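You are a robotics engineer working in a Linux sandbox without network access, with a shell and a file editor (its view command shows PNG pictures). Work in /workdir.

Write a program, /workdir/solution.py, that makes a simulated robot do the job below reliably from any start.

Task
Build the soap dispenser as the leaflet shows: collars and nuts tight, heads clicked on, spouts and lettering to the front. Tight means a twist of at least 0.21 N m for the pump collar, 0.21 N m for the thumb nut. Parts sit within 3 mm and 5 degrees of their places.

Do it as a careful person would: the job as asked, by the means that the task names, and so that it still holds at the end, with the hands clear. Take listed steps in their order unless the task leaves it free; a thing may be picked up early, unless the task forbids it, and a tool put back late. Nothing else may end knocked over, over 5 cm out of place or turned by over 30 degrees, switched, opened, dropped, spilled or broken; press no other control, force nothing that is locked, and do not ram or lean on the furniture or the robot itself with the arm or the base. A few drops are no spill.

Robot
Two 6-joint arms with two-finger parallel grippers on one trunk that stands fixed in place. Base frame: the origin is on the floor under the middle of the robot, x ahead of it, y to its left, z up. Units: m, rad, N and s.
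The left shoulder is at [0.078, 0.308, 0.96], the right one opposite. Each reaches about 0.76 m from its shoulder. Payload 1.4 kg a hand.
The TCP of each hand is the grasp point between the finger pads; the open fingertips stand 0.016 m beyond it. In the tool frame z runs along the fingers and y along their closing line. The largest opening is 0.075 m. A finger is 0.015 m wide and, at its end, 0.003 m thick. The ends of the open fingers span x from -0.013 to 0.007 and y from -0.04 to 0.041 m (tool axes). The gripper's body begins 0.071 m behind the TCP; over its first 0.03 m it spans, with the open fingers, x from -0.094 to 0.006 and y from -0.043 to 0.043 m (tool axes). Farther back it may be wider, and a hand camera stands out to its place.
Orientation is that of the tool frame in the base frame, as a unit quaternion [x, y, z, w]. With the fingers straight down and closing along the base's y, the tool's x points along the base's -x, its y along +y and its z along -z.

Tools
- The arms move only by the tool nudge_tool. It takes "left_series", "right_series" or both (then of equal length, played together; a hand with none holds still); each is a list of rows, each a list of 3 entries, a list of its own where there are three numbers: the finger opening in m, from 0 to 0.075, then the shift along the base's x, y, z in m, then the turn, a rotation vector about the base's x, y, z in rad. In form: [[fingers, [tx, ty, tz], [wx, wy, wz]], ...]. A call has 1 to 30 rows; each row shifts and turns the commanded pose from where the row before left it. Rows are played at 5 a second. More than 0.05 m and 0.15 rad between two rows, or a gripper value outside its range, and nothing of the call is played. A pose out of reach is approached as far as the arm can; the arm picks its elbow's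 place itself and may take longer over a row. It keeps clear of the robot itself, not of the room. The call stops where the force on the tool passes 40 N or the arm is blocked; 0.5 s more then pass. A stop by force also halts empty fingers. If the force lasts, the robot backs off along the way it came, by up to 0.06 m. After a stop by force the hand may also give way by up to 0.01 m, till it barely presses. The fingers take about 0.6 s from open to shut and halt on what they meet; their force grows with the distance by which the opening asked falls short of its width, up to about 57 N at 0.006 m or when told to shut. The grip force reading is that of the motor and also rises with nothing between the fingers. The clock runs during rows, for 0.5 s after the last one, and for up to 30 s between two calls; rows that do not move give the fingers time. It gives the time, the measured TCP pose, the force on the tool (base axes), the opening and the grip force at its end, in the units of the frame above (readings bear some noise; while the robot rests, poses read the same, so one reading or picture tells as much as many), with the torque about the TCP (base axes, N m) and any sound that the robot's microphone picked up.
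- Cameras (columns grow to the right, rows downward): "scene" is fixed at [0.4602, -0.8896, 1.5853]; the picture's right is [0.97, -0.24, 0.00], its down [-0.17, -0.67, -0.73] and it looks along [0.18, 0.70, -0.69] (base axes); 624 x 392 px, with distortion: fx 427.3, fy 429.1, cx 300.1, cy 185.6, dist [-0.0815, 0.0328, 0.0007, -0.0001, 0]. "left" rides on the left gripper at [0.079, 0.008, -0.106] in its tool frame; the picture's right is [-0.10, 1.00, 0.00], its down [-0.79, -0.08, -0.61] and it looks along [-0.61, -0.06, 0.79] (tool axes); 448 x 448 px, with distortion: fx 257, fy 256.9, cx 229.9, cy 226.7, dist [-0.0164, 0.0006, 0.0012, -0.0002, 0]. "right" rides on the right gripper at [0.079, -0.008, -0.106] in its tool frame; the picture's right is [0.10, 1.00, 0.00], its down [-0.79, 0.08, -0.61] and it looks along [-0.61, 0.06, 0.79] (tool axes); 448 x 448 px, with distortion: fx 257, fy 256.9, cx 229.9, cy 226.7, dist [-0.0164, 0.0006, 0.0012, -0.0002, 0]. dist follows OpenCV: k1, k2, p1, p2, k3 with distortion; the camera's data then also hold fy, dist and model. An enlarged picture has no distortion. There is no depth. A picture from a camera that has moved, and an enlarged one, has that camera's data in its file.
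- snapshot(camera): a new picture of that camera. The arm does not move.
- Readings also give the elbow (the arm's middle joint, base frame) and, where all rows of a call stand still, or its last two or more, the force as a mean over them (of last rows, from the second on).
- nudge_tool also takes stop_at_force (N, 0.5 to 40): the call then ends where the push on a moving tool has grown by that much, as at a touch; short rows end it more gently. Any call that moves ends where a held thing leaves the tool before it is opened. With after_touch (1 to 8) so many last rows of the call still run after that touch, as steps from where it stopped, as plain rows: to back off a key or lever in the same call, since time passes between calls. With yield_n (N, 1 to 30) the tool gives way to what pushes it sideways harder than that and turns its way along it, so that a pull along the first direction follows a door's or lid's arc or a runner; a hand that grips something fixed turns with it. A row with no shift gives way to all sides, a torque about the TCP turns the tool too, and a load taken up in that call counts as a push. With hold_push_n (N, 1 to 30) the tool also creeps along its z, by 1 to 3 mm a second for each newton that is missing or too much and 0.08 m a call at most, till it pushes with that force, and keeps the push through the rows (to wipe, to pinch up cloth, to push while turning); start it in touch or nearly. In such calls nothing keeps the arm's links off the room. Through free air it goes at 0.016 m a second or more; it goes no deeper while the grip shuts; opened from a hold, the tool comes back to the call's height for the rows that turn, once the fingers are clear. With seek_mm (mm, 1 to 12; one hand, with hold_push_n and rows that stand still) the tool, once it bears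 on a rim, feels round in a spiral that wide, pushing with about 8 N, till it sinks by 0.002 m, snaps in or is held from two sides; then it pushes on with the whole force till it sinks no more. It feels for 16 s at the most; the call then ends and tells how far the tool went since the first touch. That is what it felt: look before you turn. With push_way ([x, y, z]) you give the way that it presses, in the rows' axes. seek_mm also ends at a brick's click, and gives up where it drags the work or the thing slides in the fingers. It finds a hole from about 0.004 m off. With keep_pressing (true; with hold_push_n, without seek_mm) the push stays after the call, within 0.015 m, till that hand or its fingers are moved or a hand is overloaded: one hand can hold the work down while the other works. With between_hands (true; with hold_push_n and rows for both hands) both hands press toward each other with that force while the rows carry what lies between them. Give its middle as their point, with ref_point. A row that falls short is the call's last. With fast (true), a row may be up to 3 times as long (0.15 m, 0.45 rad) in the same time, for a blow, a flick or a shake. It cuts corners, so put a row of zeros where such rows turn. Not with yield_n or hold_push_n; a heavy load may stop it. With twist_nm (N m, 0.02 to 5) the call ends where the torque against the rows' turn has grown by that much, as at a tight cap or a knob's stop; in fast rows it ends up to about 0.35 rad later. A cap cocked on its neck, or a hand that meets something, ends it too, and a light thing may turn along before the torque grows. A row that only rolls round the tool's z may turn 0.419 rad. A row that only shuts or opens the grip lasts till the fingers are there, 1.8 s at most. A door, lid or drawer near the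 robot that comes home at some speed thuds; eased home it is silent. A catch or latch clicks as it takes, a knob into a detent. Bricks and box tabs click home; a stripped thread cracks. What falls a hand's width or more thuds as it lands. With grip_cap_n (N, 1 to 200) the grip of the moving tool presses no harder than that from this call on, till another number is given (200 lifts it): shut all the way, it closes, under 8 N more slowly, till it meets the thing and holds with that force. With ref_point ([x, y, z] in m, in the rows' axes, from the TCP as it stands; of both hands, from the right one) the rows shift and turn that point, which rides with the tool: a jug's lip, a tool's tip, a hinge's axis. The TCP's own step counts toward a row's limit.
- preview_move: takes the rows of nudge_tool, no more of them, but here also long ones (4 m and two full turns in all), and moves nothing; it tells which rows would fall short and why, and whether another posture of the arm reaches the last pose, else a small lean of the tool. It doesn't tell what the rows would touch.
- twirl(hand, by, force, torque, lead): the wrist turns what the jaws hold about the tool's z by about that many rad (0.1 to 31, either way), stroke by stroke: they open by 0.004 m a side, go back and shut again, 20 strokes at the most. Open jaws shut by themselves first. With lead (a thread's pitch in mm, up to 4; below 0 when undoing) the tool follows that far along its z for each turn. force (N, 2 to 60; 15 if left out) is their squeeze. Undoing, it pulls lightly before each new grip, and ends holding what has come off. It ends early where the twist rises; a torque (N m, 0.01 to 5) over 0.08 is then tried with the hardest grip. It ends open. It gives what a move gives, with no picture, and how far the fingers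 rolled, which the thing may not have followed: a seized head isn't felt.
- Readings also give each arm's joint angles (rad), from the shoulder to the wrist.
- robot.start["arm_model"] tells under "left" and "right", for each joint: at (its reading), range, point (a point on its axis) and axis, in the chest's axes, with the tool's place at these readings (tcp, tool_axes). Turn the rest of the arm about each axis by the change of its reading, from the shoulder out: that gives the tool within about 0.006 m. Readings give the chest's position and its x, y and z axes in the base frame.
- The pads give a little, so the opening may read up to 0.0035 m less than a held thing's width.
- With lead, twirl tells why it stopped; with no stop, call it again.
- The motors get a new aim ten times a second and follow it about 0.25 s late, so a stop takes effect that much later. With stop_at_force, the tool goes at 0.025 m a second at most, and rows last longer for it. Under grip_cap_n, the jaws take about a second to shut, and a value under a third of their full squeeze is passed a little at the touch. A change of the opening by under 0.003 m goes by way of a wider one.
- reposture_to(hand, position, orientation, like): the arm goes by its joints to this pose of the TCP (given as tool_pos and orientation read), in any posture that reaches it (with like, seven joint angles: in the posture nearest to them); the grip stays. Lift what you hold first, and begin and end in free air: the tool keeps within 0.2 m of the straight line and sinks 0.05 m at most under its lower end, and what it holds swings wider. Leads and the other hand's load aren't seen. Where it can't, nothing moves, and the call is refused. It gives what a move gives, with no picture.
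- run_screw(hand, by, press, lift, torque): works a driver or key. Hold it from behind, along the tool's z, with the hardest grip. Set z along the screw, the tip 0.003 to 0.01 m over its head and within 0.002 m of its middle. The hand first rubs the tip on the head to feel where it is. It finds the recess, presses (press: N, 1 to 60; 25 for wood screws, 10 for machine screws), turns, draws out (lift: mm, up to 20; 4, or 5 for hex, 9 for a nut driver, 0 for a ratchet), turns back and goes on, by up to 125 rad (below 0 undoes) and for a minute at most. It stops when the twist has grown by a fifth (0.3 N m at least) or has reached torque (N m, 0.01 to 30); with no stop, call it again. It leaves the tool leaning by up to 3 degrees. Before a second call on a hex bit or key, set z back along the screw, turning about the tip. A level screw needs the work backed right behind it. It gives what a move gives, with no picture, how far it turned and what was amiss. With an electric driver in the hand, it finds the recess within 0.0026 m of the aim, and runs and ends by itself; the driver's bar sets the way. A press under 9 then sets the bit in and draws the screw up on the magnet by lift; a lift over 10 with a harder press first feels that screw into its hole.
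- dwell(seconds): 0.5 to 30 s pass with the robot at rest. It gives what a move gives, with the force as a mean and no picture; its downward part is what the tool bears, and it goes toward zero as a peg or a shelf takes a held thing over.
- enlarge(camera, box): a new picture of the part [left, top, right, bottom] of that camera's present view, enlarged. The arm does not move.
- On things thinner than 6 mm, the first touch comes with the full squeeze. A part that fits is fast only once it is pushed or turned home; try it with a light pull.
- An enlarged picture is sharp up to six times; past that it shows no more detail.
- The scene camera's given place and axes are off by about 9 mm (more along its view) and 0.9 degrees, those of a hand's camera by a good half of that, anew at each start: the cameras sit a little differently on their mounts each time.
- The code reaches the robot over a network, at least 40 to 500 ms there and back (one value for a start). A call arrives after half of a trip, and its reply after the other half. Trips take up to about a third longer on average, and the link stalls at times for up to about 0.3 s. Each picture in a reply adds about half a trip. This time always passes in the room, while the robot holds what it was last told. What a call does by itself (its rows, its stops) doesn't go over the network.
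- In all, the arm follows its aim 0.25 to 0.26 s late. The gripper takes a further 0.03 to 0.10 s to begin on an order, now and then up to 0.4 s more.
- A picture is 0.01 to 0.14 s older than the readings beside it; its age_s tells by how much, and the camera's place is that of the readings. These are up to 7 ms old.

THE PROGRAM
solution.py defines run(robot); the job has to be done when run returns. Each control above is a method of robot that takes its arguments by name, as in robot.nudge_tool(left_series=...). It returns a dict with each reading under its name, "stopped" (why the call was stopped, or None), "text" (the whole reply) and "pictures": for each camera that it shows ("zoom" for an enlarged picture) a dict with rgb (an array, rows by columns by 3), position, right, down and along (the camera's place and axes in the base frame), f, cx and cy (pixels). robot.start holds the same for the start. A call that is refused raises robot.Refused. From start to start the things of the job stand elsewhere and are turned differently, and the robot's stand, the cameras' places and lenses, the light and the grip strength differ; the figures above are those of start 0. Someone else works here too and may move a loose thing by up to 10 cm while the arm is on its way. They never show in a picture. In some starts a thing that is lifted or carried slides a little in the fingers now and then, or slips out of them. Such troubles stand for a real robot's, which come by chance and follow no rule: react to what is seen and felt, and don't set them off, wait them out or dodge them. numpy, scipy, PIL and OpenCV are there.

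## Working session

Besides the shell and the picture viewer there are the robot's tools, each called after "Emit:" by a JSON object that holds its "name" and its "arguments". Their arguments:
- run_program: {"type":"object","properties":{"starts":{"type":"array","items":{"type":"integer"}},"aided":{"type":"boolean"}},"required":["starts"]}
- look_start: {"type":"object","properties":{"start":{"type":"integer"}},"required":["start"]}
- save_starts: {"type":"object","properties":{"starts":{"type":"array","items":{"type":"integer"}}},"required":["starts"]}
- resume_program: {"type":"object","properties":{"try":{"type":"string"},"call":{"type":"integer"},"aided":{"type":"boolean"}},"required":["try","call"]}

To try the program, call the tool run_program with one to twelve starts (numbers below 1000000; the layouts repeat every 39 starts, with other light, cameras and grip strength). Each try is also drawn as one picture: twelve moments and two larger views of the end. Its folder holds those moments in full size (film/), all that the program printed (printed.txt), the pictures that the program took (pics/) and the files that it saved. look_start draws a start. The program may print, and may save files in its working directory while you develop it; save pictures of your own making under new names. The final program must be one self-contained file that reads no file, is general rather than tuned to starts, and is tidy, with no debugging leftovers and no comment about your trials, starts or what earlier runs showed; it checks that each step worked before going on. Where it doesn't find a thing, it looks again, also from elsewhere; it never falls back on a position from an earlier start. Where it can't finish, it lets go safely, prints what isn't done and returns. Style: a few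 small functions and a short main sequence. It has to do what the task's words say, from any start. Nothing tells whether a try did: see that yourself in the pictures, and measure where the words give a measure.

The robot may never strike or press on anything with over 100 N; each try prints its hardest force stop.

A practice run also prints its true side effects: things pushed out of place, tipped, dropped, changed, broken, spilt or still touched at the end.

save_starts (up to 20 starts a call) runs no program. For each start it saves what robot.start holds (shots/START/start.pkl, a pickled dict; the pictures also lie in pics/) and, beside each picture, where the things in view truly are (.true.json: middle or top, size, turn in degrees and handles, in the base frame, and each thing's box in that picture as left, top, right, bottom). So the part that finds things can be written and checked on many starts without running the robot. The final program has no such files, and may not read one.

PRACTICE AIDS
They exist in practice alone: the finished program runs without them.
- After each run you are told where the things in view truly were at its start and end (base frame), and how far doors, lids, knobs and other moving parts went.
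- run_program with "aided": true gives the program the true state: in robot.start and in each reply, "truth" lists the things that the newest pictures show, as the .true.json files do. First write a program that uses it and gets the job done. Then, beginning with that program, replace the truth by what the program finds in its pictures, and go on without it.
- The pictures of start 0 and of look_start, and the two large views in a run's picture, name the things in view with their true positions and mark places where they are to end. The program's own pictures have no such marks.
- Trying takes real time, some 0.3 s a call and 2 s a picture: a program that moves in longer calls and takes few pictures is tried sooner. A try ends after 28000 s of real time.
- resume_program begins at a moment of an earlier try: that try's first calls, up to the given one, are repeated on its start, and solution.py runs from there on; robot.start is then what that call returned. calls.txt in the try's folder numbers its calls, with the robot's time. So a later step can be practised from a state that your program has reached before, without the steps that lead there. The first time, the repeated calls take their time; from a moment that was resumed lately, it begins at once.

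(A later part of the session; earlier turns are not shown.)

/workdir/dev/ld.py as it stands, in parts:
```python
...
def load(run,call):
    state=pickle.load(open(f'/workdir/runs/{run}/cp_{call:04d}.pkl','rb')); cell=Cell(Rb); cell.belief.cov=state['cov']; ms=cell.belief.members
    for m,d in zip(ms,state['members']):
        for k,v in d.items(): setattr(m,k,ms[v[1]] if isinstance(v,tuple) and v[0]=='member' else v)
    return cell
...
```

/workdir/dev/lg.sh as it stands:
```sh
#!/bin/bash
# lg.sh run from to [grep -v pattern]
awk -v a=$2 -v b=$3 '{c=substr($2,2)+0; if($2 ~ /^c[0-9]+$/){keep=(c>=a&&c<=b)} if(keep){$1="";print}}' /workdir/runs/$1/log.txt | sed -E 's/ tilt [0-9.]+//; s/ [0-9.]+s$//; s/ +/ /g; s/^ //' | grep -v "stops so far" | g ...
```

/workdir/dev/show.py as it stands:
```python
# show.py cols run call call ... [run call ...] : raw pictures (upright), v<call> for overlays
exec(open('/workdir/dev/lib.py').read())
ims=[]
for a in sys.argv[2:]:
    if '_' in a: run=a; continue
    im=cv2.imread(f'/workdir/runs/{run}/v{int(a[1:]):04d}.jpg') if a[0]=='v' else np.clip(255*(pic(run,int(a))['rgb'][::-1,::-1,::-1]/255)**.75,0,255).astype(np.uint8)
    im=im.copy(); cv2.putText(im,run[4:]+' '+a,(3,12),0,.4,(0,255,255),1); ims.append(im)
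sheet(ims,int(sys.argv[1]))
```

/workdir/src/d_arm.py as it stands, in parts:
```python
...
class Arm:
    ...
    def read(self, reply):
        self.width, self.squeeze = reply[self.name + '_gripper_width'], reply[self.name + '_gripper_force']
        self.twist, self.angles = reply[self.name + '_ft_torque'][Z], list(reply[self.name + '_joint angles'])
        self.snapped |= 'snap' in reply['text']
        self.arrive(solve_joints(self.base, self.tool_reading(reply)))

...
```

```bash
cd /workdir && dev/lg.sh 025_start52 313 600 "fit . (green|orange|purple plate|bracket)" 200 | head -120; python3 dev/show.py 3 025_start52 v691 v692 v723 v724 v739 v742
```

```text
c313 SEAT orange refill True (0.2 -0.0 -0.7 | -0.1 0.3 -0.6) sd [0.5 0.4 0.3] true [ 473. -122. 817.] yaw -86
c313 CHECKPOINT orange refill
c313 plan purple refill left w23 z119 yaw 13 pitch 62 slack 0.62 -> yaw -69 pitch 62 slack 0.92 final
c313 pick left purple refill
c315 fit l purple refill OK sc 0.44 tint 1.00 n 264 sur 4.2 moved (0.27 3.81 -3.45 | 0.65 0.07 -0.96) truth [-6.4 17.2 -0.3]
c317 fit l purple refill OK sc 0.44 tint 1.00 n 235 sur 5.7 moved (1.32 1.41 -1.81 | -0.07 0.06 0.28) truth [-7.1 18.3 -0.4]
c323 trim 6 (-0.44 2.83 -7.57 | -0.32 0.38 0.13) -> (-0.70 1.97 -10.24 | -1.34 0.57 -0.68)
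c323 TROUBLE in pick the fingers do not get around the purple refill
c323 FAILED purple refill : the fingers do not get around the purple refill
c323 recover
c323 withdraw left
c324 settle left reposture_to (0.31 0.30 0.46 | 0.02 -0.15 0.00)
c325 grip 61.3 -> 61.0 0N
c329 settle left reposture_to (0.17 0.70 -0.92 | 0.05 0.01 -0.10)
c329 withdraw right
c330 settle right reposture_to (-0.03 0.11 2.30 | -0.05 -0.34 -0.35)
c331 grip 49.8 -> 49.7 0N
c332 settle right reposture_to (-0.09 -0.20 0.09 | -0.10 -0.00 -0.13)
c332 check_bracket
c334 plan purple refill left w23 z119 yaw -18 pitch 62 slack 0.71 -> yaw -100 pitch 62 slack 0.48 final
c334 pick left purple refill
c336 fit l purple refill OK sc 0.52 tint 1.00 n 268 sur 4.0 moved (-3.52 3.84 -2.88 | 0.35 -0.08 -0.09) truth [-8.8 15.2 -0.6]
c338 fit l purple refill OK sc 0.47 tint 1.00 n 235 sur 1.2 moved (0.48 -0.08 -0.64 | -0.12 -0.05 0.56) truth [-8.6 15.4 -0.6]
c343 trim 5 (-1.22 0.24 -3.96 | 0.12 0.38 0.46) -> (-0.79 -0.71 0.73 | 0.04 -0.84 0.53)
c344 grip 0.0 -> 21.8 51N
c346 SLID purple refill
c346 fit l purple refill BAD sc 0.35 tint 0.88 n 205 sur 50.2 moved (0.00 0.00 0.00 | 0.00 0.00 0.00) truth [-12.1 20.2 1.2]
c347 fit l purple refill OK sc 0.35 tint 0.81 n 175 sur 38.1 moved (0.77 -13.13 -1.38 | 0.35 -0.92 1.25) truth [ 1.5 19.2 -0. ]
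c347 enter left
c350 fit l purple refill OK sc 0.36 tint 0.93 n 213 sur 7.8 moved (0.25 1.75 -0.60 | 1.02 0.04 0.27) truth [-1. 1.4 1.2]
c350 post_observer left
c352 fit r purple refill BAD sc 0.08 tint 0.98 n 120 sur 4.0 moved (0.00 0.00 0.00 | 0.00 0.00 0.00) truth [-2.1 1.3 1.3]
c353 fit l purple refill OK sc 0.34 tint 0.93 n 155 sur 0.7 moved (-0.16 -0.30 0.06 | -0.09 0.10 0.15) truth [-1.5 0.7 2. ]
c353 SEAT purple refill True (-2.7 -0.5 39.9 | 0.6 -0.6 -0.5) sd [0.4 1. 0.3] true [463. -46. 857.] yaw -119
c355 fit r purple refill BAD sc 0.08 tint 0.97 n 193 sur 11.0 moved (0.00 0.00 0.00 | 0.00 0.00 0.00) truth [1. 1.8 0.5]
c356 fit l purple refill OK sc 0.39 tint 0.95 n 238 sur 2.5 moved (-0.10 -0.10 0.02 | 0.16 0.04 0.21) truth [-0.8 1.3 2.3]
c356 SEAT purple refill True (-2.4 -2.4 39.4 | -0.7 0.3 0.1) sd [0.4 1.1 0.3] true [464. -47. 856.] yaw -119
c362 trim 6 (7.64 0.11 -14.39 | -0.10 -2.23 -0.13) -> (6.65 7.55 -12.97 | 1.48 -2.84 1.09)
c363 fit l purple refill OK sc 0.37 tint 0.98 n 235 sur 21.8 moved (-0.22 0.19 0.03 | 0.20 0.06 0.29) truth [-2.1 -1.3 3.2]
c363 SEAT purple refill True (-2.5 -9.2 39.3 | -1.9 1.4 -0.6) sd [0.4 1. 0.3] true [466. -50. 855.] yaw -119
c369 trim 6 (7.09 6.86 -14.38 | 1.19 -3.16 0.60) -> (6.96 9.91 -14.82 | 2.11 -2.22 1.23)
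c370 fit l purple refill OK sc 0.33 tint 0.98 n 241 sur 26.3 moved (-0.08 0.49 0.02 | 0.18 0.07 0.03) truth [-2.1 -2.4 3. ]
c370 SEAT purple refill True (-3.9 -11.5 40.2 | -2.8 0.6 -1.5) sd [0.3 1.1 0.3] true [464. -51. 856.] yaw -120
c376 trim 6 (8.44 9.17 -15.23 | 1.90 -2.37 1.45) -> (7.90 8.21 -14.29 | 1.31 -2.77 1.15)
c377 fit r purple refill BAD sc 0.08 tint 0.97 n 179 sur 12.3 moved (0.00 0.00 0.00 | 0.00 0.00 0.00) truth [-1.3 -1. 2.1]
c378 fit l purple refill OK sc 0.36 tint 0.95 n 240 sur 22.1 moved (-0.11 0.24 0.03 | 0.16 0.04 0.16) truth [-2.2 -1.3 2.8]
c378 SEAT purple refill True (-4.3 -10.6 39.9 | -2.1 1.0 -1.0) sd [0.3 0.9 0.3] true [464. -52. 856.] yaw -120
c384 trim 6 (8.86 8.30 -14.96 | 1.24 -2.79 0.98) -> (5.83 8.57 -13.98 | 1.06 -3.14 1.35)
c385 fit l purple refill OK sc 0.36 tint 0.95 n 237 sur 16.1 moved (-0.10 0.12 0.03 | 0.14 0.02 0.18) truth [-2.4 -1.8 2.6]
c385 SEAT purple refill True (-3.2 -10.4 39.8 | -1.6 1.6 -1.1) sd [0.3 1. 0.3] true [466. -52. 856.] yaw -120
c391 trim 6 (7.76 8.09 -14.79 | 0.85 -3.45 1.11) -> (6.41 7.99 -13.96 | 1.10 -2.97 1.75)
c392 fit l purple refill OK sc 0.37 tint 0.98 n 238 sur 12.9 moved (-0.10 0.03 0.04 | 0.12 0.02 0.20) truth [-3.2 -1. 3.2]
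c392 SEAT purple refill True (-3.3 -10.6 40.5 | -1.8 1.3 -1.5) sd [0.3 1. 0.3] true [466. -53. 856.] yaw -121
c398 trim 6 (8.09 8.23 -15.49 | 0.99 -3.23 1.52) -> (6.97 7.91 -13.59 | 0.78 -3.15 1.78)
c417 sink 22.6 4 False 19 moved (1.48 3.81 -3.91 | -3.37 3.91 0.05) F [0.1, 0.3, 7.0] T [0.04, 0.18, 0.01]
c418 fit r purple refill BAD sc 0.14 tint 0.97 n 172 sur 11.0 moved (0.00 0.00 0.00 | 0.00 0.00 0.00) truth [-1.8 -1.2 0.8]
c419 fit l purple refill OK sc 0.44 tint 0.88 n 230 sur 9.5 moved (0.81 3.15 -0.17 | 1.68 -0.42 0.07) truth [-2.3 -1.2 2.1]
c419 SEAT purple refill True (-9.7 -10.9 37.6 | -3.2 4.8 -1.9) sd [0.4 1.2 0.3] true [463. -52. 854.] yaw -121
c421 fit r purple refill BAD sc 0.09 tint 0.97 n 179 sur 4.8 moved (0.00 0.00 0.00 | 0.00 0.00 0.00) truth [-1.3 -0.6 2.1]
c422 fit l purple refill OK sc 0.40 tint 0.95 n 238 sur 3.6 moved (-0.14 -0.13 0.06 | 0.06 0.04 0.06) truth [-2. -0.7 2.9]
c422 SEAT purple refill True (-3.7 -5.6 40.2 | -1.4 0.7 -0.2) sd [0.4 1. 0.3] true [464. -49. 856.] yaw -120
c428 trim 6 (8.88 3.30 -15.22 | 0.53 -2.60 0.24) -> (6.13 6.71 -14.93 | 1.56 -2.62 0.98)
c429 fit l purple refill OK sc 0.42 tint 0.93 n 232 sur 2.5 moved (-0.06 -0.01 0.03 | 0.07 0.02 0.02) truth [-2.8 -0.9 3.6]
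c429 SEAT purple refill True (-2.7 -8.3 39.9 | -2.1 1.1 -1.0) sd [0.4 1. 0.3] true [466. -51. 855.] yaw -120
c435 trim 6 (7.61 5.92 -14.94 | 1.35 -2.88 0.99) -> (6.07 7.91 -14.26 | 1.64 -2.39 1.30)
c436 fit l purple refill OK sc 0.42 tint 0.90 n 229 sur 1.8 moved (-0.05 -0.05 0.01 | 0.03 0.02 0.03) truth [-3.4 -0.5 3.8]
c436 SEAT purple refill True (-2.7 -9.7 40.2 | -2.3 0.8 -1.3) sd [0.4 1. 0.3] true [466. -53. 855.] yaw -121
c442 trim 6 (7.54 7.35 -15.20 | 1.53 -2.63 1.30) -> (5.90 7.49 -14.28 | 1.40 -2.85 1.45)
c443 fit r purple refill BAD sc 0.13 tint 0.97 n 166 sur 4.6 moved (0.00 0.00 0.00 | 0.00 0.00 0.00) truth [-1.3 0.5 2.9]
c444 fit l purple refill OK sc 0.42 tint 0.90 n 230 sur 1.1 moved (-0.05 -0.07 0.02 | 0.01 0.02 0.04) truth [-2.6 0. 3.7]
c444 SEAT purple refill True (-3.0 -10.2 40.0 | -2.2 1.2 -1.5) sd [0.3 0.9 0.3] true [466. -54. 855.] yaw -121
c450 trim 6 (7.67 7.84 -15.07 | 1.45 -2.98 1.47) -> (6.71 7.96 -13.78 | 1.19 -3.26 1.68)
c451 fit l purple refill OK sc 0.42 tint 0.93 n 228 sur 0.9 moved (-0.03 -0.06 0.02 | 0.00 0.01 0.02) truth [-2.6 -0.8 3.6]
c451 SEAT purple refill True (-3.1 -10.6 39.9 | -1.9 1.6 -1.7) sd [0.3 0.9 0.3] true [466. -54. 855.] yaw -121
c457 trim 6 (7.78 8.24 -14.98 | 1.17 -3.40 1.65) -> (7.10 7.33 -14.24 | 1.30 -3.40 1.78)
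c458 fit l purple refill OK sc 0.42 tint 0.90 n 230 sur 0.6 moved (-0.03 -0.05 0.01 | 0.00 0.01 0.02) truth [-3.1 -0.8 3.5]
c458 SEAT purple refill True (-3.5 -9.3 39.9 | -2.0 1.8 -1.6) sd [0.3 1. 0.3] true [466. -53. 855.] yaw -121
c464 trim 6 (8.32 6.96 -14.98 | 1.27 -3.59 1.61) -> (7.24 5.69 -14.34 | 0.84 -3.81 1.84)
c499 sink 23.3 4 False 35 moved (14.50 8.55 -16.43 | -11.98 11.67 0.07) F [-0.6, 2.1, 6.8] T [0.02, 0.07, 0.05]
c500 fit r purple refill BAD sc 0.19 tint 0.86 n 170 sur 7.3 moved (0.00 0.00 0.00 | 0.00 0.00 0.00) truth [-2.3 -0.6 1.1]
c501 fit l purple refill OK sc 0.47 tint 0.81 n 155 sur 0.8 moved (0.17 0.27 -0.28 | 0.31 -0.12 0.05) truth [-2.6 -1.3 3.2]
c501 SEAT purple refill True (-12.4 -21.4 35.0 | -12.5 14.2 -2.0) sd [0.6 1.6 0.4] true [470. -55. 847.] yaw -120
c503 fit r purple refill BAD sc 0.09 tint 0.98 n 190 sur 5.5 moved (0.00 0.00 0.00 | 0.00 0.00 0.00) truth [-1.5 -1.8 2.5]
c504 fit l purple refill OK sc 0.39 tint 0.90 n 214 sur 0.5 moved (-0.03 -0.24 0.11 | -0.11 0.02 0.01) truth [-2.9 -2.1 2.4]
c504 SEAT purple refill True (-2.2 -4.8 30.8 | -0.9 0.2 -0.3) sd [0.4 1. 0.3] true [465. -49. 847.] yaw -120
c510 trim 6 (6.09 3.68 -5.84 | 0.43 -1.18 0.27) -> (2.34 0.89 -1.62 | 0.19 -1.26 -0.24)
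c511 fit l purple refill OK sc 0.38 tint 0.93 n 204 sur 0.6 moved (0.06 0.01 0.02 | 0.00 -0.02 0.01) truth [-2.1 -0.5 2.1]
c511 SEAT purple refill True (-2.5 -1.4 26.4 | -0.2 0.9 0.0) sd [0.4 1. 0.3] true [465. -48. 843.] yaw -119
c517 trim 6 (5.46 0.99 -1.46 | 0.08 -1.45 -0.03) -> (5.13 1.65 -1.42 | -0.05 -1.79 -0.29)
c518 fit l purple refill OK sc 0.38 tint 0.93 n 203 sur 0.9 moved (0.02 -0.06 0.01 | -0.07 0.01 0.01) truth [-2.1 -0.3 2.2]
c518 SEAT purple refill True (-2.6 -1.9 26.6 | -0.1 1.2 0.4) sd [0.4 1. 0.3] true [465. -49. 843.] yaw -119
c524 trim 6 (5.53 1.47 -1.64 | -0.10 -1.76 -0.35) -> (3.64 1.04 -0.84 | -0.15 -1.57 -0.57)
c525 fit r purple refill BAD sc 0.09 tint 0.95 n 211 sur 4.3 moved (0.00 0.00 0.00 | 0.00 0.00 0.00) truth [-0.7 0.1 1.4]
c526 fit l purple refill OK sc 0.38 tint 0.90 n 203 sur 1.1 moved (0.02 -0.08 0.01 | -0.07 0.01 0.01) truth [-2.2 -0.3 2.2]
c526 SEAT purple refill True (-2.8 -2.3 26.6 | -0.1 1.2 0.5) sd [0.3 0.9 0.3] true [465. -49. 843.] yaw -119
c532 trim 6 (5.67 1.85 -1.66 | -0.11 -1.78 -0.49) -> (4.98 1.61 -0.75 | -0.27 -1.59 -0.18)
c533 fit l purple refill OK sc 0.38 tint 0.93 n 205 sur 0.8 moved (0.03 -0.01 0.01 | -0.02 -0.00 0.00) truth [-2.5 -0.6 2.2]
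c533 SEAT purple refill True (-2.5 -2.4 26.6 | 0.1 0.9 0.2) sd [0.4 1. 0.3] true [465. -49. 843.] yaw -119
c539 trim 6 (5.42 1.88 -1.59 | -0.28 -1.50 -0.24) -> (3.67 1.46 -0.86 | -0.40 -1.69 -0.65)
c540 fit l purple refill OK sc 0.38 tint 0.88 n 204 sur 0.7 moved (0.02 -0.03 0.01 | -0.04 0.00 0.00) truth [-2. -0.5 3. ]
c540 SEAT purple refill True (-2.5 -1.8 26.5 | 0.3 1.2 0.6) sd [0.3 1. 0.3] true [465. -49. 842.] yaw -119
c546 trim 6 (5.43 1.37 -1.49 | -0.43 -1.77 -0.59) -> (3.88 0.69 -0.74 | -0.62 -1.88 -0.89)
c560 sink 9.7 4 False 14 moved (-0.51 -1.24 -6.07 | -0.17 0.75 -0.28) F [-5.7, 1.4, 7.7] T [0.13, -0.17, 0.18]
c561 fit r purple refill BAD sc 0.11 tint 0.95 n 194 sur 10.7 moved (0.00 0.00 0.00 | 0.00 0.00 0.00) truth [-2.8 -0.4 -0.7]
c562 fit l purple refill OK sc 0.38 tint 0.90 n 193 sur 10.2 moved (0.27 -0.62 0.28 | -0.35 -0.08 0.07) truth [-3.2 -2.4 2.6]
c562 SEAT purple refill True (-3.9 -5.6 23.1 | -0.4 1.7 0.7) sd [0.5 1.3 0.4] true [466. -50. 839.] yaw -118
c564 fit r purple refill BAD sc 0.09 tint 0.96 n 217 sur 1.9 moved (0.00 0.00 0.00 | 0.00 0.00 0.00) truth [-1.4 -0.4 4.1]
c565 fit l purple refill OK sc 0.37 tint 0.91 n 203 sur 4.8 moved (-0.05 -0.74 0.13 | -0.25 0.00 0.00) truth [-2.9 -1.1 3.5]
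c565 SEAT purple refill True (-2.5 0.2 28.0 | -0.1 0.3 -0.1) sd [0.4 1.1 0.3] true [465. -46. 843.] yaw -119
c571 trim 6 (4.67 0.30 -3.01 | -0.22 -1.03 0.09) -> (4.09 1.15 -2.32 | -0.33 -1.25 -0.28)
c572 fit l purple refill OK sc 0.37 tint 0.98 n 206 sur 2.4 moved (0.03 -0.24 0.04 | -0.07 -0.02 -0.00) truth [-3.1 -2.1 2.9]
c572 SEAT purple refill True (-2.5 -0.2 27.4 | 0.1 0.6 0.3) sd [0.4 1.1 0.3] true [465. -46. 843.] yaw -119
c578 trim 6 (4.44 0.79 -2.40 | -0.38 -1.31 -0.31) -> (2.93 -0.53 -1.84 | -0.44 -1.38 -0.44)
c579 fit l purple refill OK sc 0.37 tint 0.93 n 207 sur 1.5 moved (0.04 -0.07 0.01 | -0.00 -0.03 -0.01) truth [-2.8 -1.5 2.8]
c579 SEAT purple refill True (-2.4 0.8 27.3 | 0.3 0.7 0.3) sd [0.4 1. 0.3] true [465. -46. 843.] yaw -119
c585 trim 6 (4.38 -0.21 -2.36 | -0.49 -1.36 -0.32) -> (2.69 0.04 -1.46 | -0.60 -1.36 -0.63)
c586 fit r purple refill BAD sc 0.08 tint 0.98 n 214 sur 3.5 moved (0.00 0.00 0.00 | 0.00 0.00 0.00) truth [-1.3 -1.8 2.9]
c587 fit l purple refill OK sc 0.37 tint 0.93 n 206 sur 0.8 moved (0.04 -0.04 0.01 | -0.01 -0.02 -0.01) truth [-2.6 -2.1 3.3]
c587 SEAT purple refill True (-2.4 0.2 26.9 | 0.4 0.7 0.6) sd [0.3 0.9 0.3] true [465. -46. 842.] yaw -118
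c593 trim 6 (4.25 0.40 -1.92 | -0.57 -1.40 -0.59) -> (2.92 0.01 -1.49 | -0.70 -1.44 -0.66)
```

View /workdir/dev/v.png

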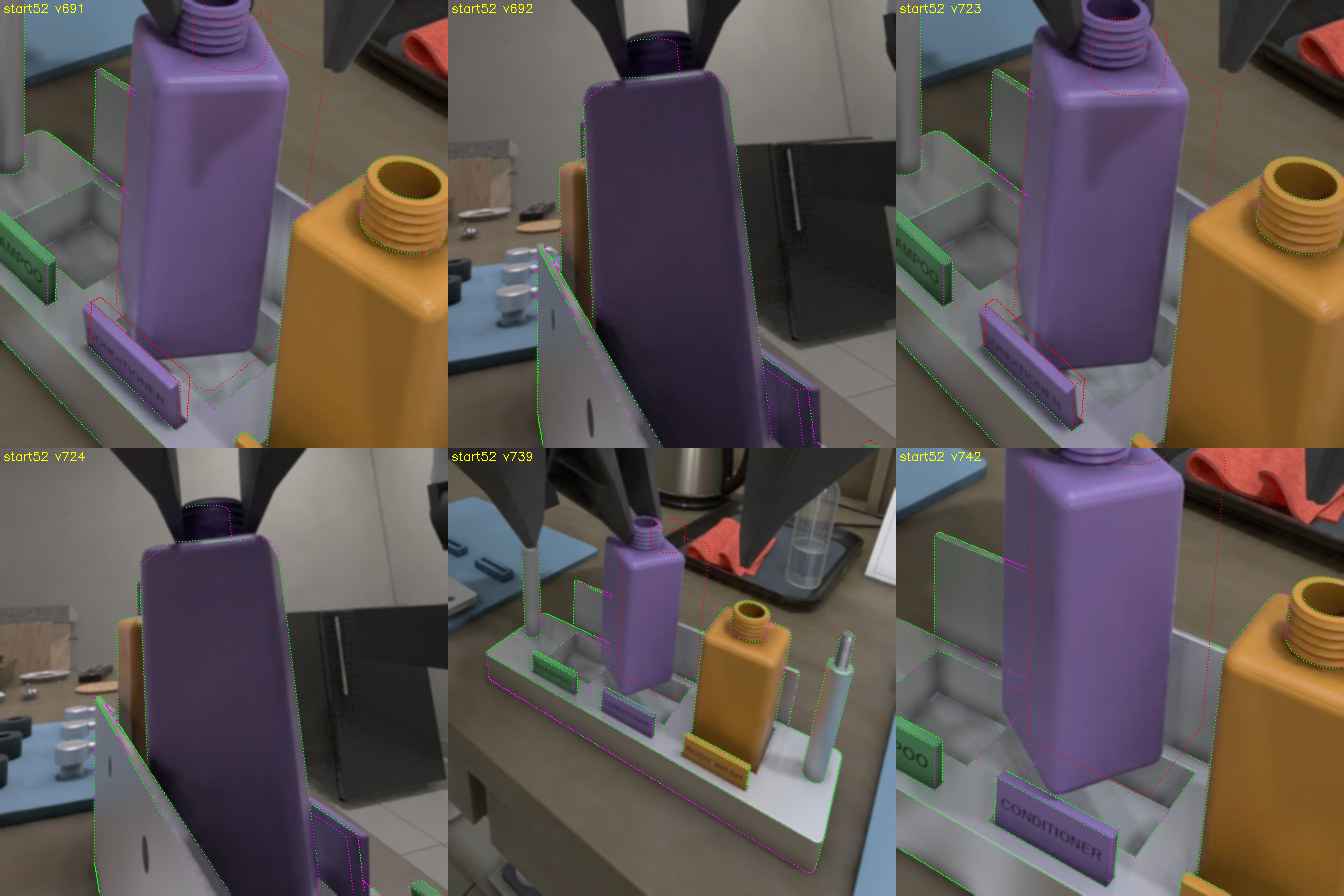

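```bash
cd /workdir && grep -n "purple refill" runs/025_start52/log.txt | head -12 | cut -c1-220; python3 - <<'E'
exec(open('/workdir/dev/lib.py').read())
import json,glob
for c in (315,317,334,336,338,346,347):
    f=glob.glob(f'/workdir/runs/025_start52/pics/{c:03d}*true*')
    print(c,f[:1])
    for g in f[:1]:
        for t in json.load(open(g)):
            if 'purple' in t['name'] and 'refill' in t['name']: print(t)
E
python3 dev/show.py 3 025_start52 v315 v317 v336 v338 v346 v347
```

```text
62: 131.1 c61  discover l purple refill sc 0.44 tint 1.00 n 61 sur 0.4 (729.7 214.1 748.8 | 0.1 0.1 86.6) truth [-12.9  10.6   0. ] tilt 0 2.6s
65: 155.8 c65  discover l purple refill sc 0.51 tint 1.00 n 210 sur 3.2 (732.8 212.5 746.8 | 0.7 0.5 87.0) truth [-16.4  13.3   0. ] tilt 0 2.8s
326: 553.5 c313 plan purple refill left w23 z119 yaw 13 pitch 62 slack 0.62 -> yaw -69 pitch 62 slack 0.92 final 0.2s
327: 553.5 c313 pick left purple refill 
328: 561.0 c315  fit l purple refill OK sc 0.44 tint 1.00 n 264 sur 4.2 moved (0.27 3.81 -3.45 | 0.65 0.07 -0.96) truth [-6.4 17.2 -0.3] tilt 0 0.3s
329: 563.6 c317  fit l purple refill OK sc 0.44 tint 1.00 n 235 sur 5.7 moved (1.32 1.41 -1.81 | -0.07 0.06 0.28) truth [-7.1 18.3 -0.4] tilt 0 0.3s
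331: 571.7 c323 TROUBLE in pick the fingers do not get around the purple refill
332: 571.7 c323 FAILED purple refill : the fingers do not get around the purple refill
344: 588.6 c334 plan purple refill left w23 z119 yaw -18 pitch 62 slack 0.71 -> yaw -100 pitch 62 slack 0.48 final 0.2s
345: 588.6 c334 pick left purple refill 
346: 595.5 c336  fit l purple refill OK sc 0.52 tint 1.00 n 268 sur 4.0 moved (-3.52 3.84 -2.88 | 0.35 -0.08 -0.09) truth [-8.8 15.2 -0.6] tilt 0 0.3s
347: 598.0 c338  fit l purple refill OK sc 0.47 tint 1.00 n 235 sur 1.2 moved (0.48 -0.08 -0.64 | -0.12 -0.05 0.56) truth [-8.6 15.4 -0.6] tilt 0 0.3s
315 []
317 []
334 []
336 []
338 []
346 []
347 []
```

View /workdir/dev/v.png

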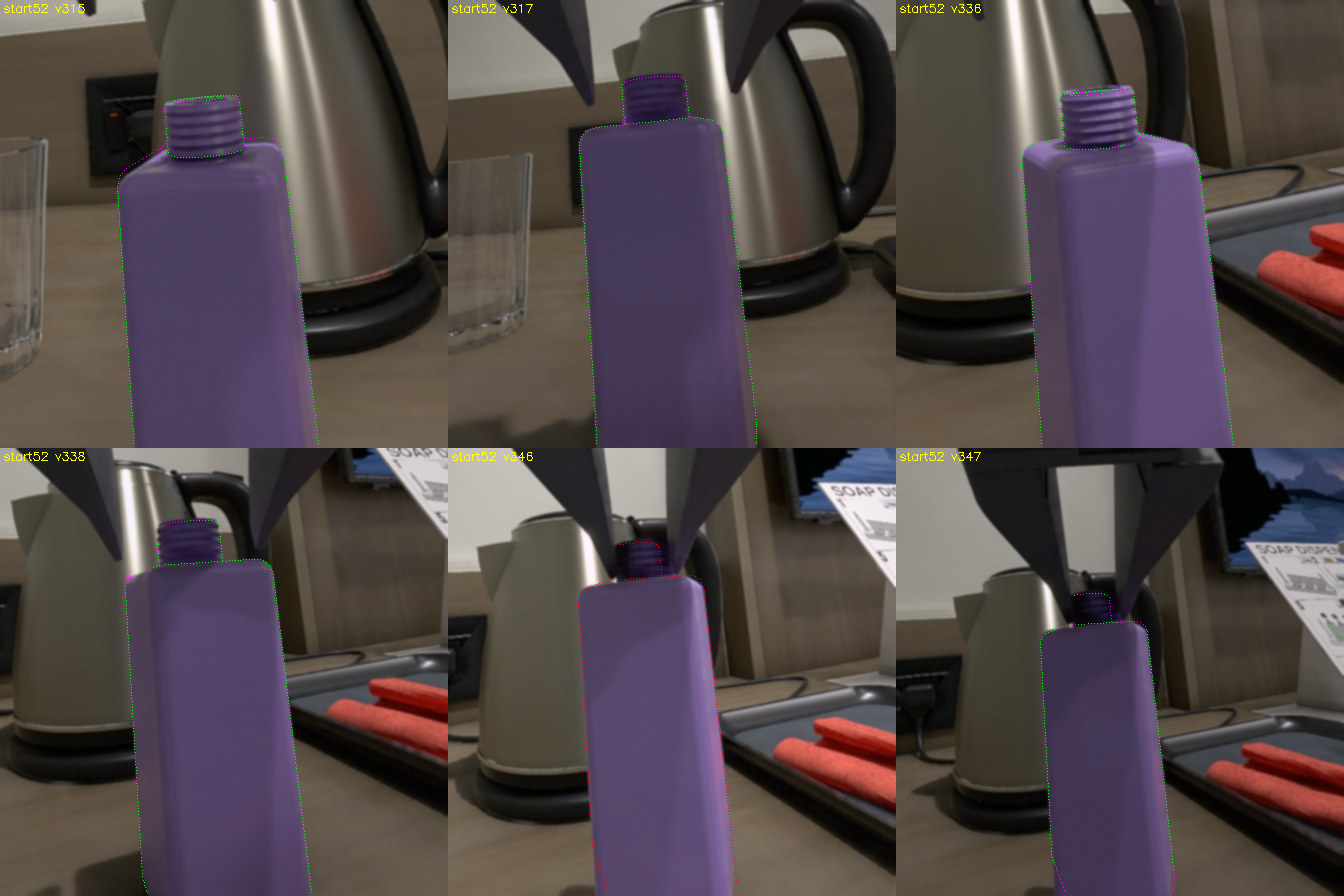

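```bash
cd /workdir && ls runs/025_start44/pics | head -40 | tr '\n' ' '; cat dev/lib.py; cat dev/ld.py; grep -n "discover\|comb" runs/025_start44/log.txt | tail -22 | cut -c1-170
```

```text
000_left.json 000_left.png 000_right.json 000_right.png 000_scene.json 000_scene.png 005_zoom.json 005_zoom.png 007_zoom.json 007_zoom.png 010_zoom.json 010_zoom.png 012_zoom.json 012_zoom.png 015_zoom.json 015_zoom.png 017_zoom.json 017_zoom.png 020_zoom.json 020_zoom.png 022_zoom.json 022_zoom.png 025_zoom.json 025_zoom.png 027_zoom.json 027_zoom.png 030_zoom.json 030_zoom.png 034_zoom.json 034_zoom.png 036_zoom.json 036_zoom.png 039_zoom.json 039_zoom.png 041_zoom.json 041_zoom.png 044_zoom.json 044_zoom.png 047_zoom.json 047_zoom.png import pickle,glob,time,sys,os
_src=os.environ.get('SRC','abc')
for _f in sorted(glob.glob('/workdir/src/[%s]_*.py'%_src)): exec(compile(open(_f).read(),_f,'exec'),globals())
np.set_printoptions(precision=2,suppress=True,linewidth=200)
def draw(view,items,scale=1,gain=1.3,flip=True):
    im=cv2.resize(np.clip(view.smooth[...,::-1]*float(gain),0,255).astype(np.uint8),None,fx=scale,fy=scale,interpolation=cv2.INTER_CUBIC)
    for shape,T in items:
        o=Outline(view,shape,T,3 if scale==1 else 2)
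        if len(o.points):
            for u,w in zip(o.project(T)[0],o.match(T,1.2)[1]):
                x,y=np.round((u+.5)*scale-.5).astype(int); im[y:y+scale,x:x+scale]=(0,255,0) if w>.15 else (255,0,255)
    return im[::-1,::-1].copy() if flip else im
def sheet(ims,cols,name='/workdir/dev/v.png'):
    ims=list(ims); h=max(i.shape[0] for i in ims); w=max(i.shape[1] for i in ims)
    ims=[cv2.copyMakeBorder(i,0,h-i.shape[0],0,w-i.shape[1],0) for i in ims]
    while len(ims)%cols: ims.append(ims[0]*0)
    cv2.imwrite(name,np.vstack([np.hstack(ims[k:k+cols]) for k in range(0,len(ims),cols)]))
def bundle(par,sd,make,obs,sigs=(4,3,2,2,1.5,1.2,1.2,1.2),quiet=False):
    """make(dims)->dict of shapes; par: dims (scalars) and poses (arrays); obs: (view, shape name, fn(par)->T, pose names, screens fn)"""
    par={k:np.array(v,float) for k,v in par.items()}; p0={k:v.copy() for k,v in par.items()}; idx={}; n=0
    for k in sd: idx[k]=n; n+=par[k].size
    W=np.concatenate([np.ones(par[k].size)/np.ravel(sd[k])**2 for k in sd]); flat=lambda p:np.concatenate([p[k].ravel() for k in sd])
    dims=[k for k in sd if par[k].ndim==0]
    for sig in sigs:
        H=np.diag(W); g=-W*(flat(par)-flat(p0)); sc=[]; S=make(par); S2={k:make({**par,k:par[k]+.01}) for k in dims}
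        for v,name,fn,names,scr in obs:
            T=fn(par); v.screens=scr(par,S) if scr else []; o=Outline(v,S[name],T,3)
            if len(o.points)<5: continue
            U,N,_=o.project(T); d,w,Jp=o.match(T,sig); sc.append(w.mean()); cols=[]; J=[]; P=o.points
            for nm in names:
                if nm in sd:
                    for i in range(par[nm].size):
                        q=dict(par); q[nm]=par[nm].copy(); q[nm].flat[i]+=1e-6; J.append(Jp@log6(inv(T)@fn(q))/1e-6); cols.append(idx[nm]+i)
            for k in dims:
                if abs(S2[k][name].points-S[name].points).max()>0:
                    o.bind(S2[k][name]); J.append(((v.pixels(apply(T,o.points))-U)*N).sum(1)/.01); cols.append(idx[k])
            J=np.array(J).T; w=w/sig**2/2; H[np.ix_(cols,cols)]+=J.T@(J*w[:,None]); g[cols]+=J.T@(w*d)
        x=np.linalg.solve(H,g)
        for k in sd: par[k]=par[k]+x[idx[k]:idx[k]+par[k].size].reshape(par[k].shape)
    e=np.sqrt(np.diag(np.linalg.inv(H)))
    if not quiet: print('score %.2f'%np.mean(sc),' '.join('%s=%.2f(%.2f)'%(k,par[k],e[idx[k]]) for k in dims))
    return par
def picfile(run,call):
    run=run if '/' in run else '/workdir/runs/'+run
    calls=[int(l.split()[0]) for l in open(run+'/calls.txt') if 'enlarge' in l]; fs=sorted(glob.glob(run+'/pics/*_zoom.png'),key=lambda f:int(f.split('/')[-1].split('_')[0]))
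    return fs[len(fs)-len(calls)+calls.index(call)]
def pic(run,call):
    import json; f=picfile(run,call); d=json.load(open(f[:-3]+'json')); d['rgb']=cv2.imread(f)[...,::-1].copy(); return d
def fmt(T): return '(%.1f %.1f %.1f | %.1f %.1f %.1f)' % (*T[:3, 3] * 1e3, *log6(T)[3:] / DEG)
def shape_of(n):
    w=n.split()
    if w[-1]=='plate': return plate_shape(w[0])
    if w[-1]=='refill': return refill_shape(w[0])
    return {'bracket':bracket_shape,'insert':insert_shape,'collar':collar_shape,'lock':bar_shape,'nut':nut_shape,'head':head_shape,'left':left_mat_shape,'right':right_mat_shape}[w[0]]()
import functools; shape_of=functools.lru_cache(None)(shape_of)
def load_fits(run): return pickle.load(open(f'/workdir/runs/{run}/fits.pkl','rb'))
def screens_of(f): return [(shape_of(n),T,m) for n,T,m in f['screens'][:-2] if n]+[(hand_shape(round(w/MM)),T,m) for w,(n,T,m) in zip(f['widths'],f['screens'][-2:])]
import os; os.environ['SRC']='a-z'
exec(open('/workdir/dev/lib.py').read())
class Rb:
    start=pickle.load(open('/workdir/shots/0/start.pkl','rb'))
def load(run,call):
    state=pickle.load(open(f'/workdir/runs/{run}/cp_{call:04d}.pkl','rb')); cell=Cell(Rb); cell.belief.cov=state['cov']; ms=cell.belief.members
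    for m,d in zip(ms,state['members']):
        for k,v in d.items(): setattr(m,k,ms[v[1]] if isinstance(v,tuple) and v[0]=='member' else v)
    return cell
def moves(run): return {m['n']:m for m in pickle.load(open(f'/workdir/runs/{run}/moves.pkl','rb'))}
62: 133.9 c61  discover l purple refill sc 0.44 tint 1.00 n 68 sur 0.4 (577.3 236.6 749.5 | -0.1 0.1 57.0) truth [-25.5  -7.8   0. ] tilt 0 3.3s
63: 133.9 c61  discover l orange refill none   0.3s
64: 133.9 c61  discover l nut 1 none   0.2s
65: 133.9 c61  discover l nut 2 none   0.2s
66: 143.3 c63  discover l green refill sc 0.28 tint 1.00 n 180 sur 3.3 (683.8 119.9 750.6 | 0.7 -0.4 -29.4) truth [ 29.8 -29.1   0. ] tilt 0 2.0s
67: 148.2 c65  discover l purple refill sc 0.49 tint 1.00 n 207 sur 12.7 (581.3 235.7 744.8 | 0.4 1.2 54.5) truth [-21.7  -8.9   0. ] tilt 0 4.9s
68: 156.4 c67  discover l orange refill none   0.4s
69: 156.4 c67  discover l nut 1 none   0.0s
70: 156.4 c67  discover l nut 2 none   0.0s
71: 160.3 c69  discover l orange refill sc 0.40 tint 0.96 n 72 sur 0.9 (309.8 58.7 749.8 | -0.1 0.2 -30.4) truth [-21.   -9.3   0. ] tilt 0 3.6s
72: 160.3 c69  discover l nut 1 none   0.1s
73: 160.3 c69  discover l nut 2 none   0.1s
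74: 167.3 c71  discover l orange refill sc 0.49 tint 0.93 n 208 sur 2.0 (310.1 58.9 749.5 | -0.3 0.5 -30.7) truth [-20.8  -6.4   0. ] tilt 0 4.4s
75: 176.0 c73  discover l nut 1 none   0.7s
76: 176.0 c73  discover l nut 2 none   0.7s
77: 181.9 c75  discover l nut 1 sc 0.41 tint 1.00 n 26 sur 0.2 (317.9 -308.9 758.5 | -0.1 -0.0 0.1)  0.2s
78: 181.9 c75  discover l nut 2 none   0.0s
79: 185.8 c77  discover l nut 1 sc 0.61 tint 1.00 n 187 sur 4.8 (315.1 -306.0 762.3 | -0.7 0.3 -3.9)  0.3s
80: 189.9 c79  discover l nut 2 none   0.2s
81: 196.2 c82  discover r nut 2 none   0.0s
82: 199.0 c84  discover r nut 2 sc 0.60 tint 1.00 n 38 sur 0.3 (324.6 -372.0 758.0 | -0.0 -0.0 -0.0)  0.2s
83: 202.4 c86  discover r nut 2 sc 0.51 tint 1.00 n 217 sur 3.7 (322.4 -369.9 759.8 | -0.1 0.2 1.0)  0.4s
```

```bash
cd /workdir && ls shots | tr '\n' ' '; ls shots/5 shots/5/pics; cat shots/5/pics/000_scene.true.json | head -c 1500
```

```text
0 1 10 11 12 13 14 15 16 17 18 19 2 3 4 5 6 7 8 9 shots/5:
pics
start.pkl

shots/5/pics:
000_left.json
000_left.png
000_left.true.json
000_right.json
000_right.png
000_right.true.json
000_scene.json
000_scene.png
000_scene.true.json
{"time_s": 0.0, "things": [{"name": "dispenser bracket", "centre": [0.421, -0.101, 0.818], "size": [0.276, 0.074, 0.136], "yaw": -163.0, "tilt": 0, "foot_top_z": [0.75, 0.886], "box": [228, 149, 311, 226]}, {"name": "shampoo plate", "centre": [0.418, 0.308, 0.773], "size": [0.044, 0.004, 0.03], "yaw": -90.0, "tilt": 0, "foot_top_z": [0.758, 0.788], "box": [218, 108, 223, 121]}, {"name": "shampoo refill", "centre": [0.651, 0.15, 0.812], "size": [0.048, 0.042, 0.124], "yaw": -28.0, "tilt": 0, "foot_top_z": [0.75, 0.874], "box": [304, 97, 325, 142]}, {"name": "pump insert", "centre": [0.545, -0.273, 0.831], "size": [0.023, 0.023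, 0.139], "yaw": -90.0, "tilt": 0, "foot_top_z": [0.762, 0.901], "box": [326, 202, 338, 254]}, {"name": "conditioner plate", "centre": [0.418, 0.218, 0.773], "size": [0.044, 0.004, 0.03], "yaw": -90.0, "tilt": 0, "foot_top_z": [0.758, 0.788], "box": [224, 124, 228, 139]}, {"name": "conditioner refill", "centre": [0.601, 0.246, 0.812], "size": [0.048, 0.042, 0.124], "yaw": -35.0, "tilt": 0, "foot_top_z": [0.75, 0.874], "box": [276, 83, 297, 127]}, {"name": "pump insert", "centre": [0.545, -0.335, 0.831], "size": [0.023, 0.023, 0.139], "yaw": -90.0, "tilt": 0, "foot_top_z": [0.762, 0.901], "box": [337, 225, 350, 276]}, {"name": "body wash plate", "centre": [0.418, 0.398, 0.773], "size": [0.044, 0.004, 0.03], "yaw": -90.0, "tilt": 0, "foot_top_z": [0.758, 0.788], "box": [213, 93, 218, 106]}, {"name": "body wash refill", "centre": [0.332, 0.065, 0.812], "size
```

```bash
cd /workdir && sed -n 55,62p runs/025_start44/log.txt | cut -c1-170; python3 dev/show.py 3 025_start44 v61 v63 v65 67 69 47; python3 - <<'E'
import cv2
a=cv2.imread('/workdir/dev/v.png'); b=cv2.resize(cv2.imread('/workdir/shots/5/pics/000_scene.png'),(1344,844),interpolation=cv2.INTER_CUBIC)
import numpy as np
cv2.imwrite('/workdir/dev/v2.png',b)
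E
```

```text
 129.9 c59  fit l left mat OK sc 0.32 tint 0.89 n 779 sur 1.8 moved (-1.39 -0.50 -0.62 | -0.08 0.24 0.16)  0.4s
 129.9 c59  discover l green plate sc 0.36 tint 1.00 n 47 sur 0.1 (397.1 301.4 757.2 | 0.1 0.1 -1.3) truth [-20.5  -6.5  -0.9] tilt 0 0.2s
 129.9 c59  discover l purple plate sc 0.34 tint 1.00 n 49 sur 0.1 (395.8 211.4 757.4 | -0.2 0.1 -0.6) truth [-21.8  -6.5  -0.6] tilt 0 0.2s
 129.9 c59  discover l orange plate sc 0.45 tint 1.00 n 54 sur 0.2 (398.5 391.6 757.0 | 0.4 0.3 -0.4) truth [-19.1  -6.5  -1.1] tilt 0 0.1s
 129.9 c59  discover l lock bar sc 0.65 tint 0.87 n 381 sur 0.3 (322.3 302.4 766.1 | -0.0 -0.0 -0.8) truth [-20.5  -5.4  -0.2] tilt 0 0.2s
 129.9 c59 comb 
 133.9 c61  discover l green refill sc 0.43 tint 0.96 n 59 sur 0.3 (623.8 141.4 749.8 | 0.0 0.1 63.0) truth [-31.1  -7.3   0. ] tilt 0 2.6s
 133.9 c61  discover l purple refill sc 0.44 tint 1.00 n 68 sur 0.4 (577.3 236.6 749.5 | -0.1 0.1 57.0) truth [-25.5  -7.8   0. ] tilt 0 3.3sTraceback (most recent call last):
  File "/workdir/dev/show.py", line 6, in <module>
    im=cv2.imread(f'/workdir/runs/{run}/v{int(a[1:]):04d}.jpg') if a[0]=='v' else np.clip(255*(pic(run,int(a))['rgb'][::-1,::-1,::-1]/255)**.75,0,255).astype(np.uint8)
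                                                                                               ~~~^^^^^^^^^^^^
  File "<string>", line 48, in pic
  File "<string>", line 46, in picfile
ValueError: 47 is not in list
```

View /workdir/dev/v.png

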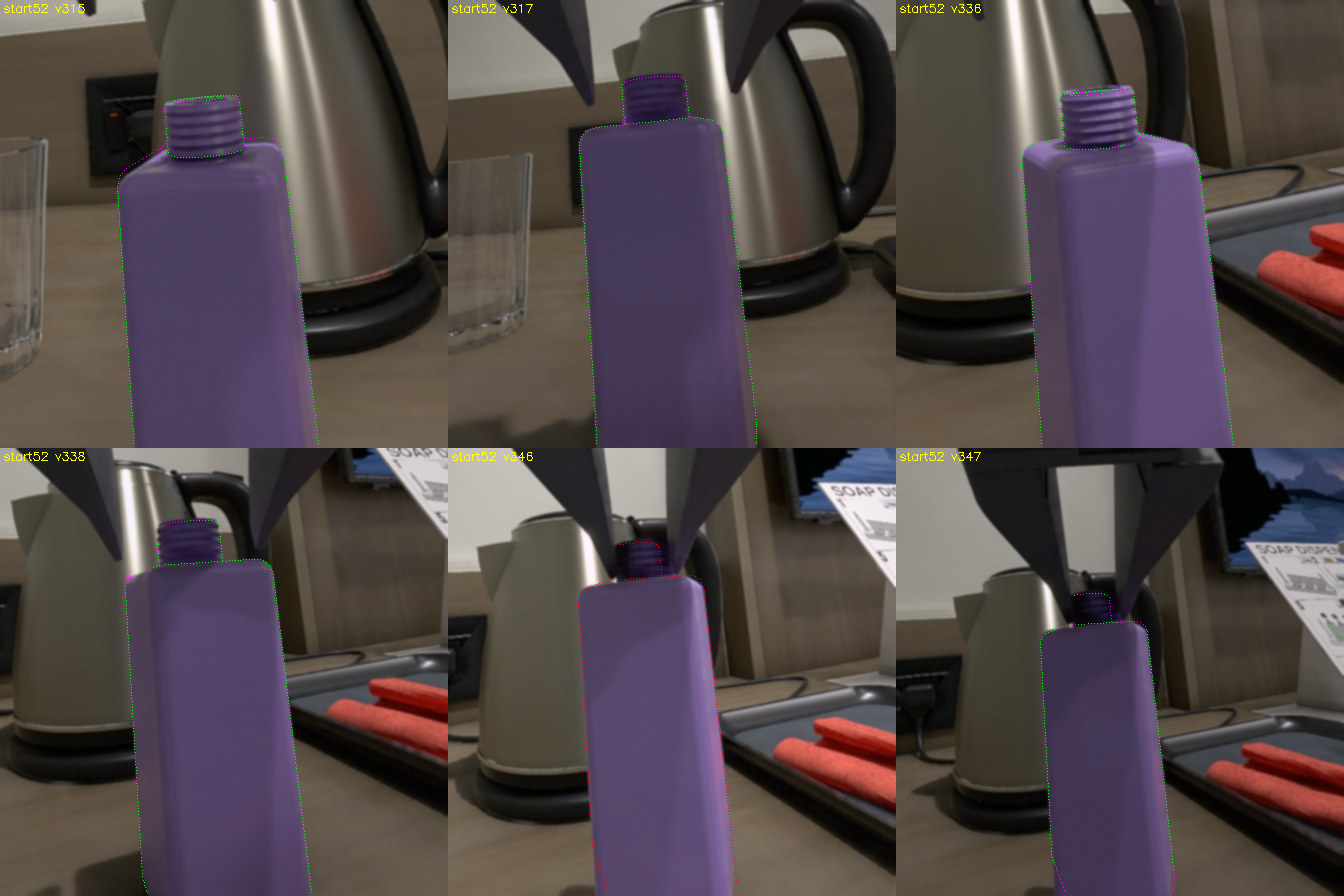

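View /workdir/dev/v2.png

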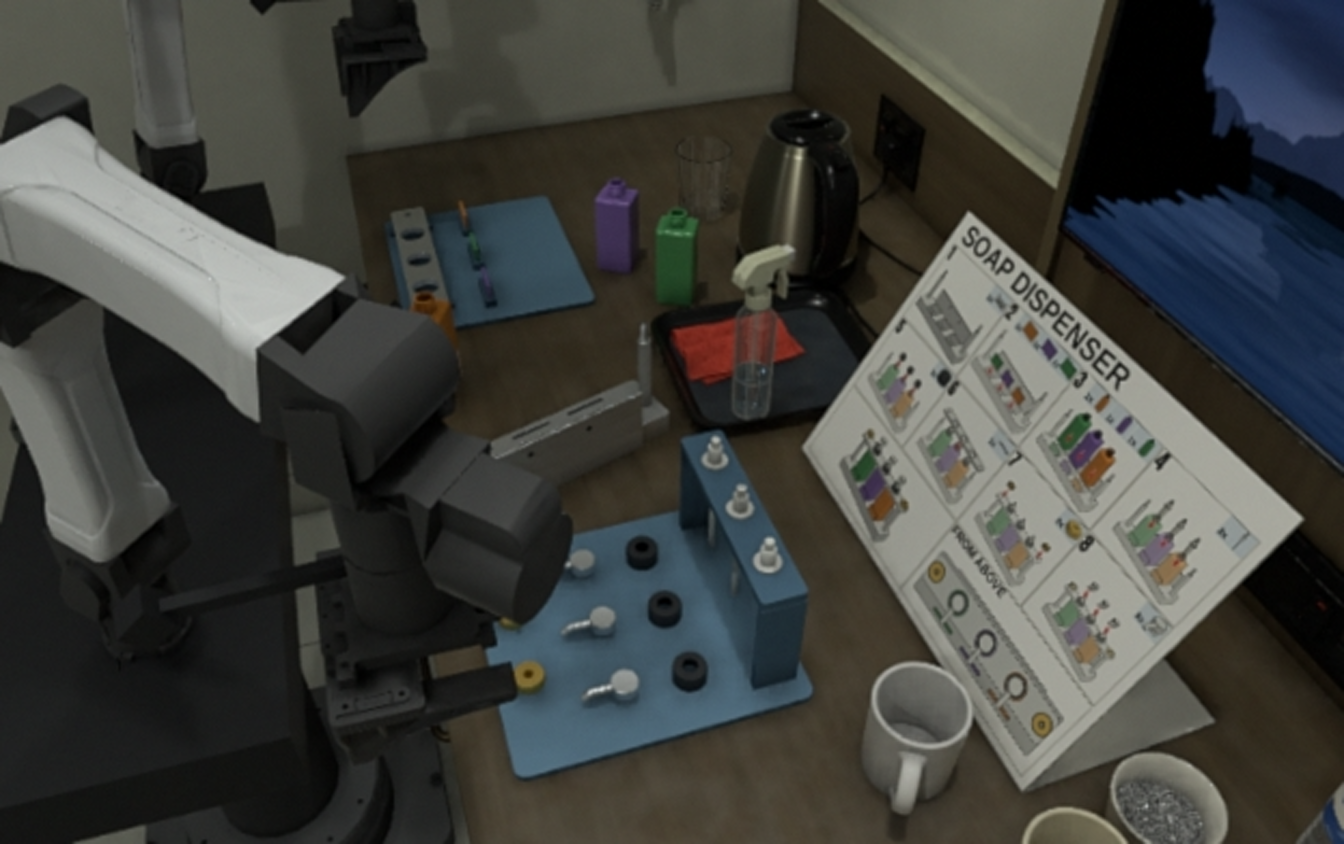

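```bash
cd /workdir && python3 dev/show.py 3 025_start44 v61 v63 v65; python3 - <<'E'
import json,numpy as np
for k in range(20):
    T=json.load(open(f'/workdir/shots/{k}/pics/000_scene.true.json'))['things']
    r=[t for t in T if 'rack' in t['name']]
    if k==0: print([t['name'] for t in T])
    ins=np.mean([t['centre'] for t in T if 'insert' in t['name']],0)
    print(k,[(t['name'][:5],*np.round((np.array(t['centre'])-ins)[:2]*1e3).astype(int).tolist(),t['tilt']) for t in T if 'refill' in t['name']],[(t['name'][:7],*np.round((np.array(t['centre'])-ins)[:2]*1e3).astype(int).tolist()) for t in T if not any(w in t['name'] for w in ('refill','plate','insert','collar','nut','head','lock','bracket'))])
E
```

```text
['dispenser bracket', 'shampoo refill', 'pump insert', 'conditioner refill', 'pump insert', 'body wash plate', 'body wash refill', 'pump insert', 'lock bar', 'pump collar', 'pump head', 'pump collar', 'pump head', 'pump collar', 'pump head', 'thumb nut']
0 [('shamp', -219, 360, 0), ('condi', 0, 655, 0), ('body ', 109, 533, 90)] []
1 [('shamp', 104, 627, 0), ('condi', 69, 528, 0), ('body ', -58, 392, 90)] []
2 [('shamp', 73, 546, 90), ('condi', 0, 809, 0), ('body ', -169, 415, 0)] []
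3 [('shamp', 4, 852, 90), ('condi', 85, 721, 90), ('body ', -59, 545, 0)] []
4 [('shamp', -201, 419, 0), ('condi', 69, 546, 0), ('body ', -219, 813, 0)] []
5 [('shamp', 106, 485, 0), ('condi', 56, 581, 0), ('body ', -213, 400, 0)] []
6 [('shamp', -201, 234, 0), ('condi', -111, 817, 0), ('body ', 109, 581, 0)] []
7 [('shamp', 26, 799, 0), ('condi', 105, 514, 0), ('body ', 119, 655, 0)] []
8 [('shamp', -80, 416, 0), ('condi', 73, 662, 0), ('body ', -40, 698, 0)] []
9 [('shamp', -1, 576, 0), ('condi', -160, 797, 0), ('body ', 104, 482, 0)] []
10 [('shamp', -55, 571, 0), ('condi', 105, 727, 0), ('body ', 57, 628, 0)] []
11 [('shamp', -171, 327, 0), ('condi', -65, 823, 90), ('body ', 103, 550, 0)] []
12 [('shamp', 93, 600, 90), ('condi', 92, 666, 90), ('body ', -216, 354, 0)] []
13 [('shamp', -191, 426, 0), ('condi', 98, 538, 0), ('body ', -70, 688, 0)] []
14 [('shamp', 81, 693, 0), ('condi', 82, 531, 0), ('body ', 94, 803, 0)] []
15 [('shamp', -20, 733, 0), ('condi', -252, 698, 0), ('body ', -217, 361, 0)] []
16 [('shamp', 81, 566, 0), ('condi', -74, 678, 0), ('body ', 73, 699, 0)] []
17 [('shamp', 22, 846, 90), ('condi', -60, 416, 0), ('body ', -193, 404, 0)] []
18 [('shamp', 7, 839, 0), ('condi', 88, 568, 0), ('body ', -217, 421, 0)] []
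19 [('shamp', -38, 845, 90), ('condi', 90, 564, 0), ('body ', 120, 719, 90)] []
```

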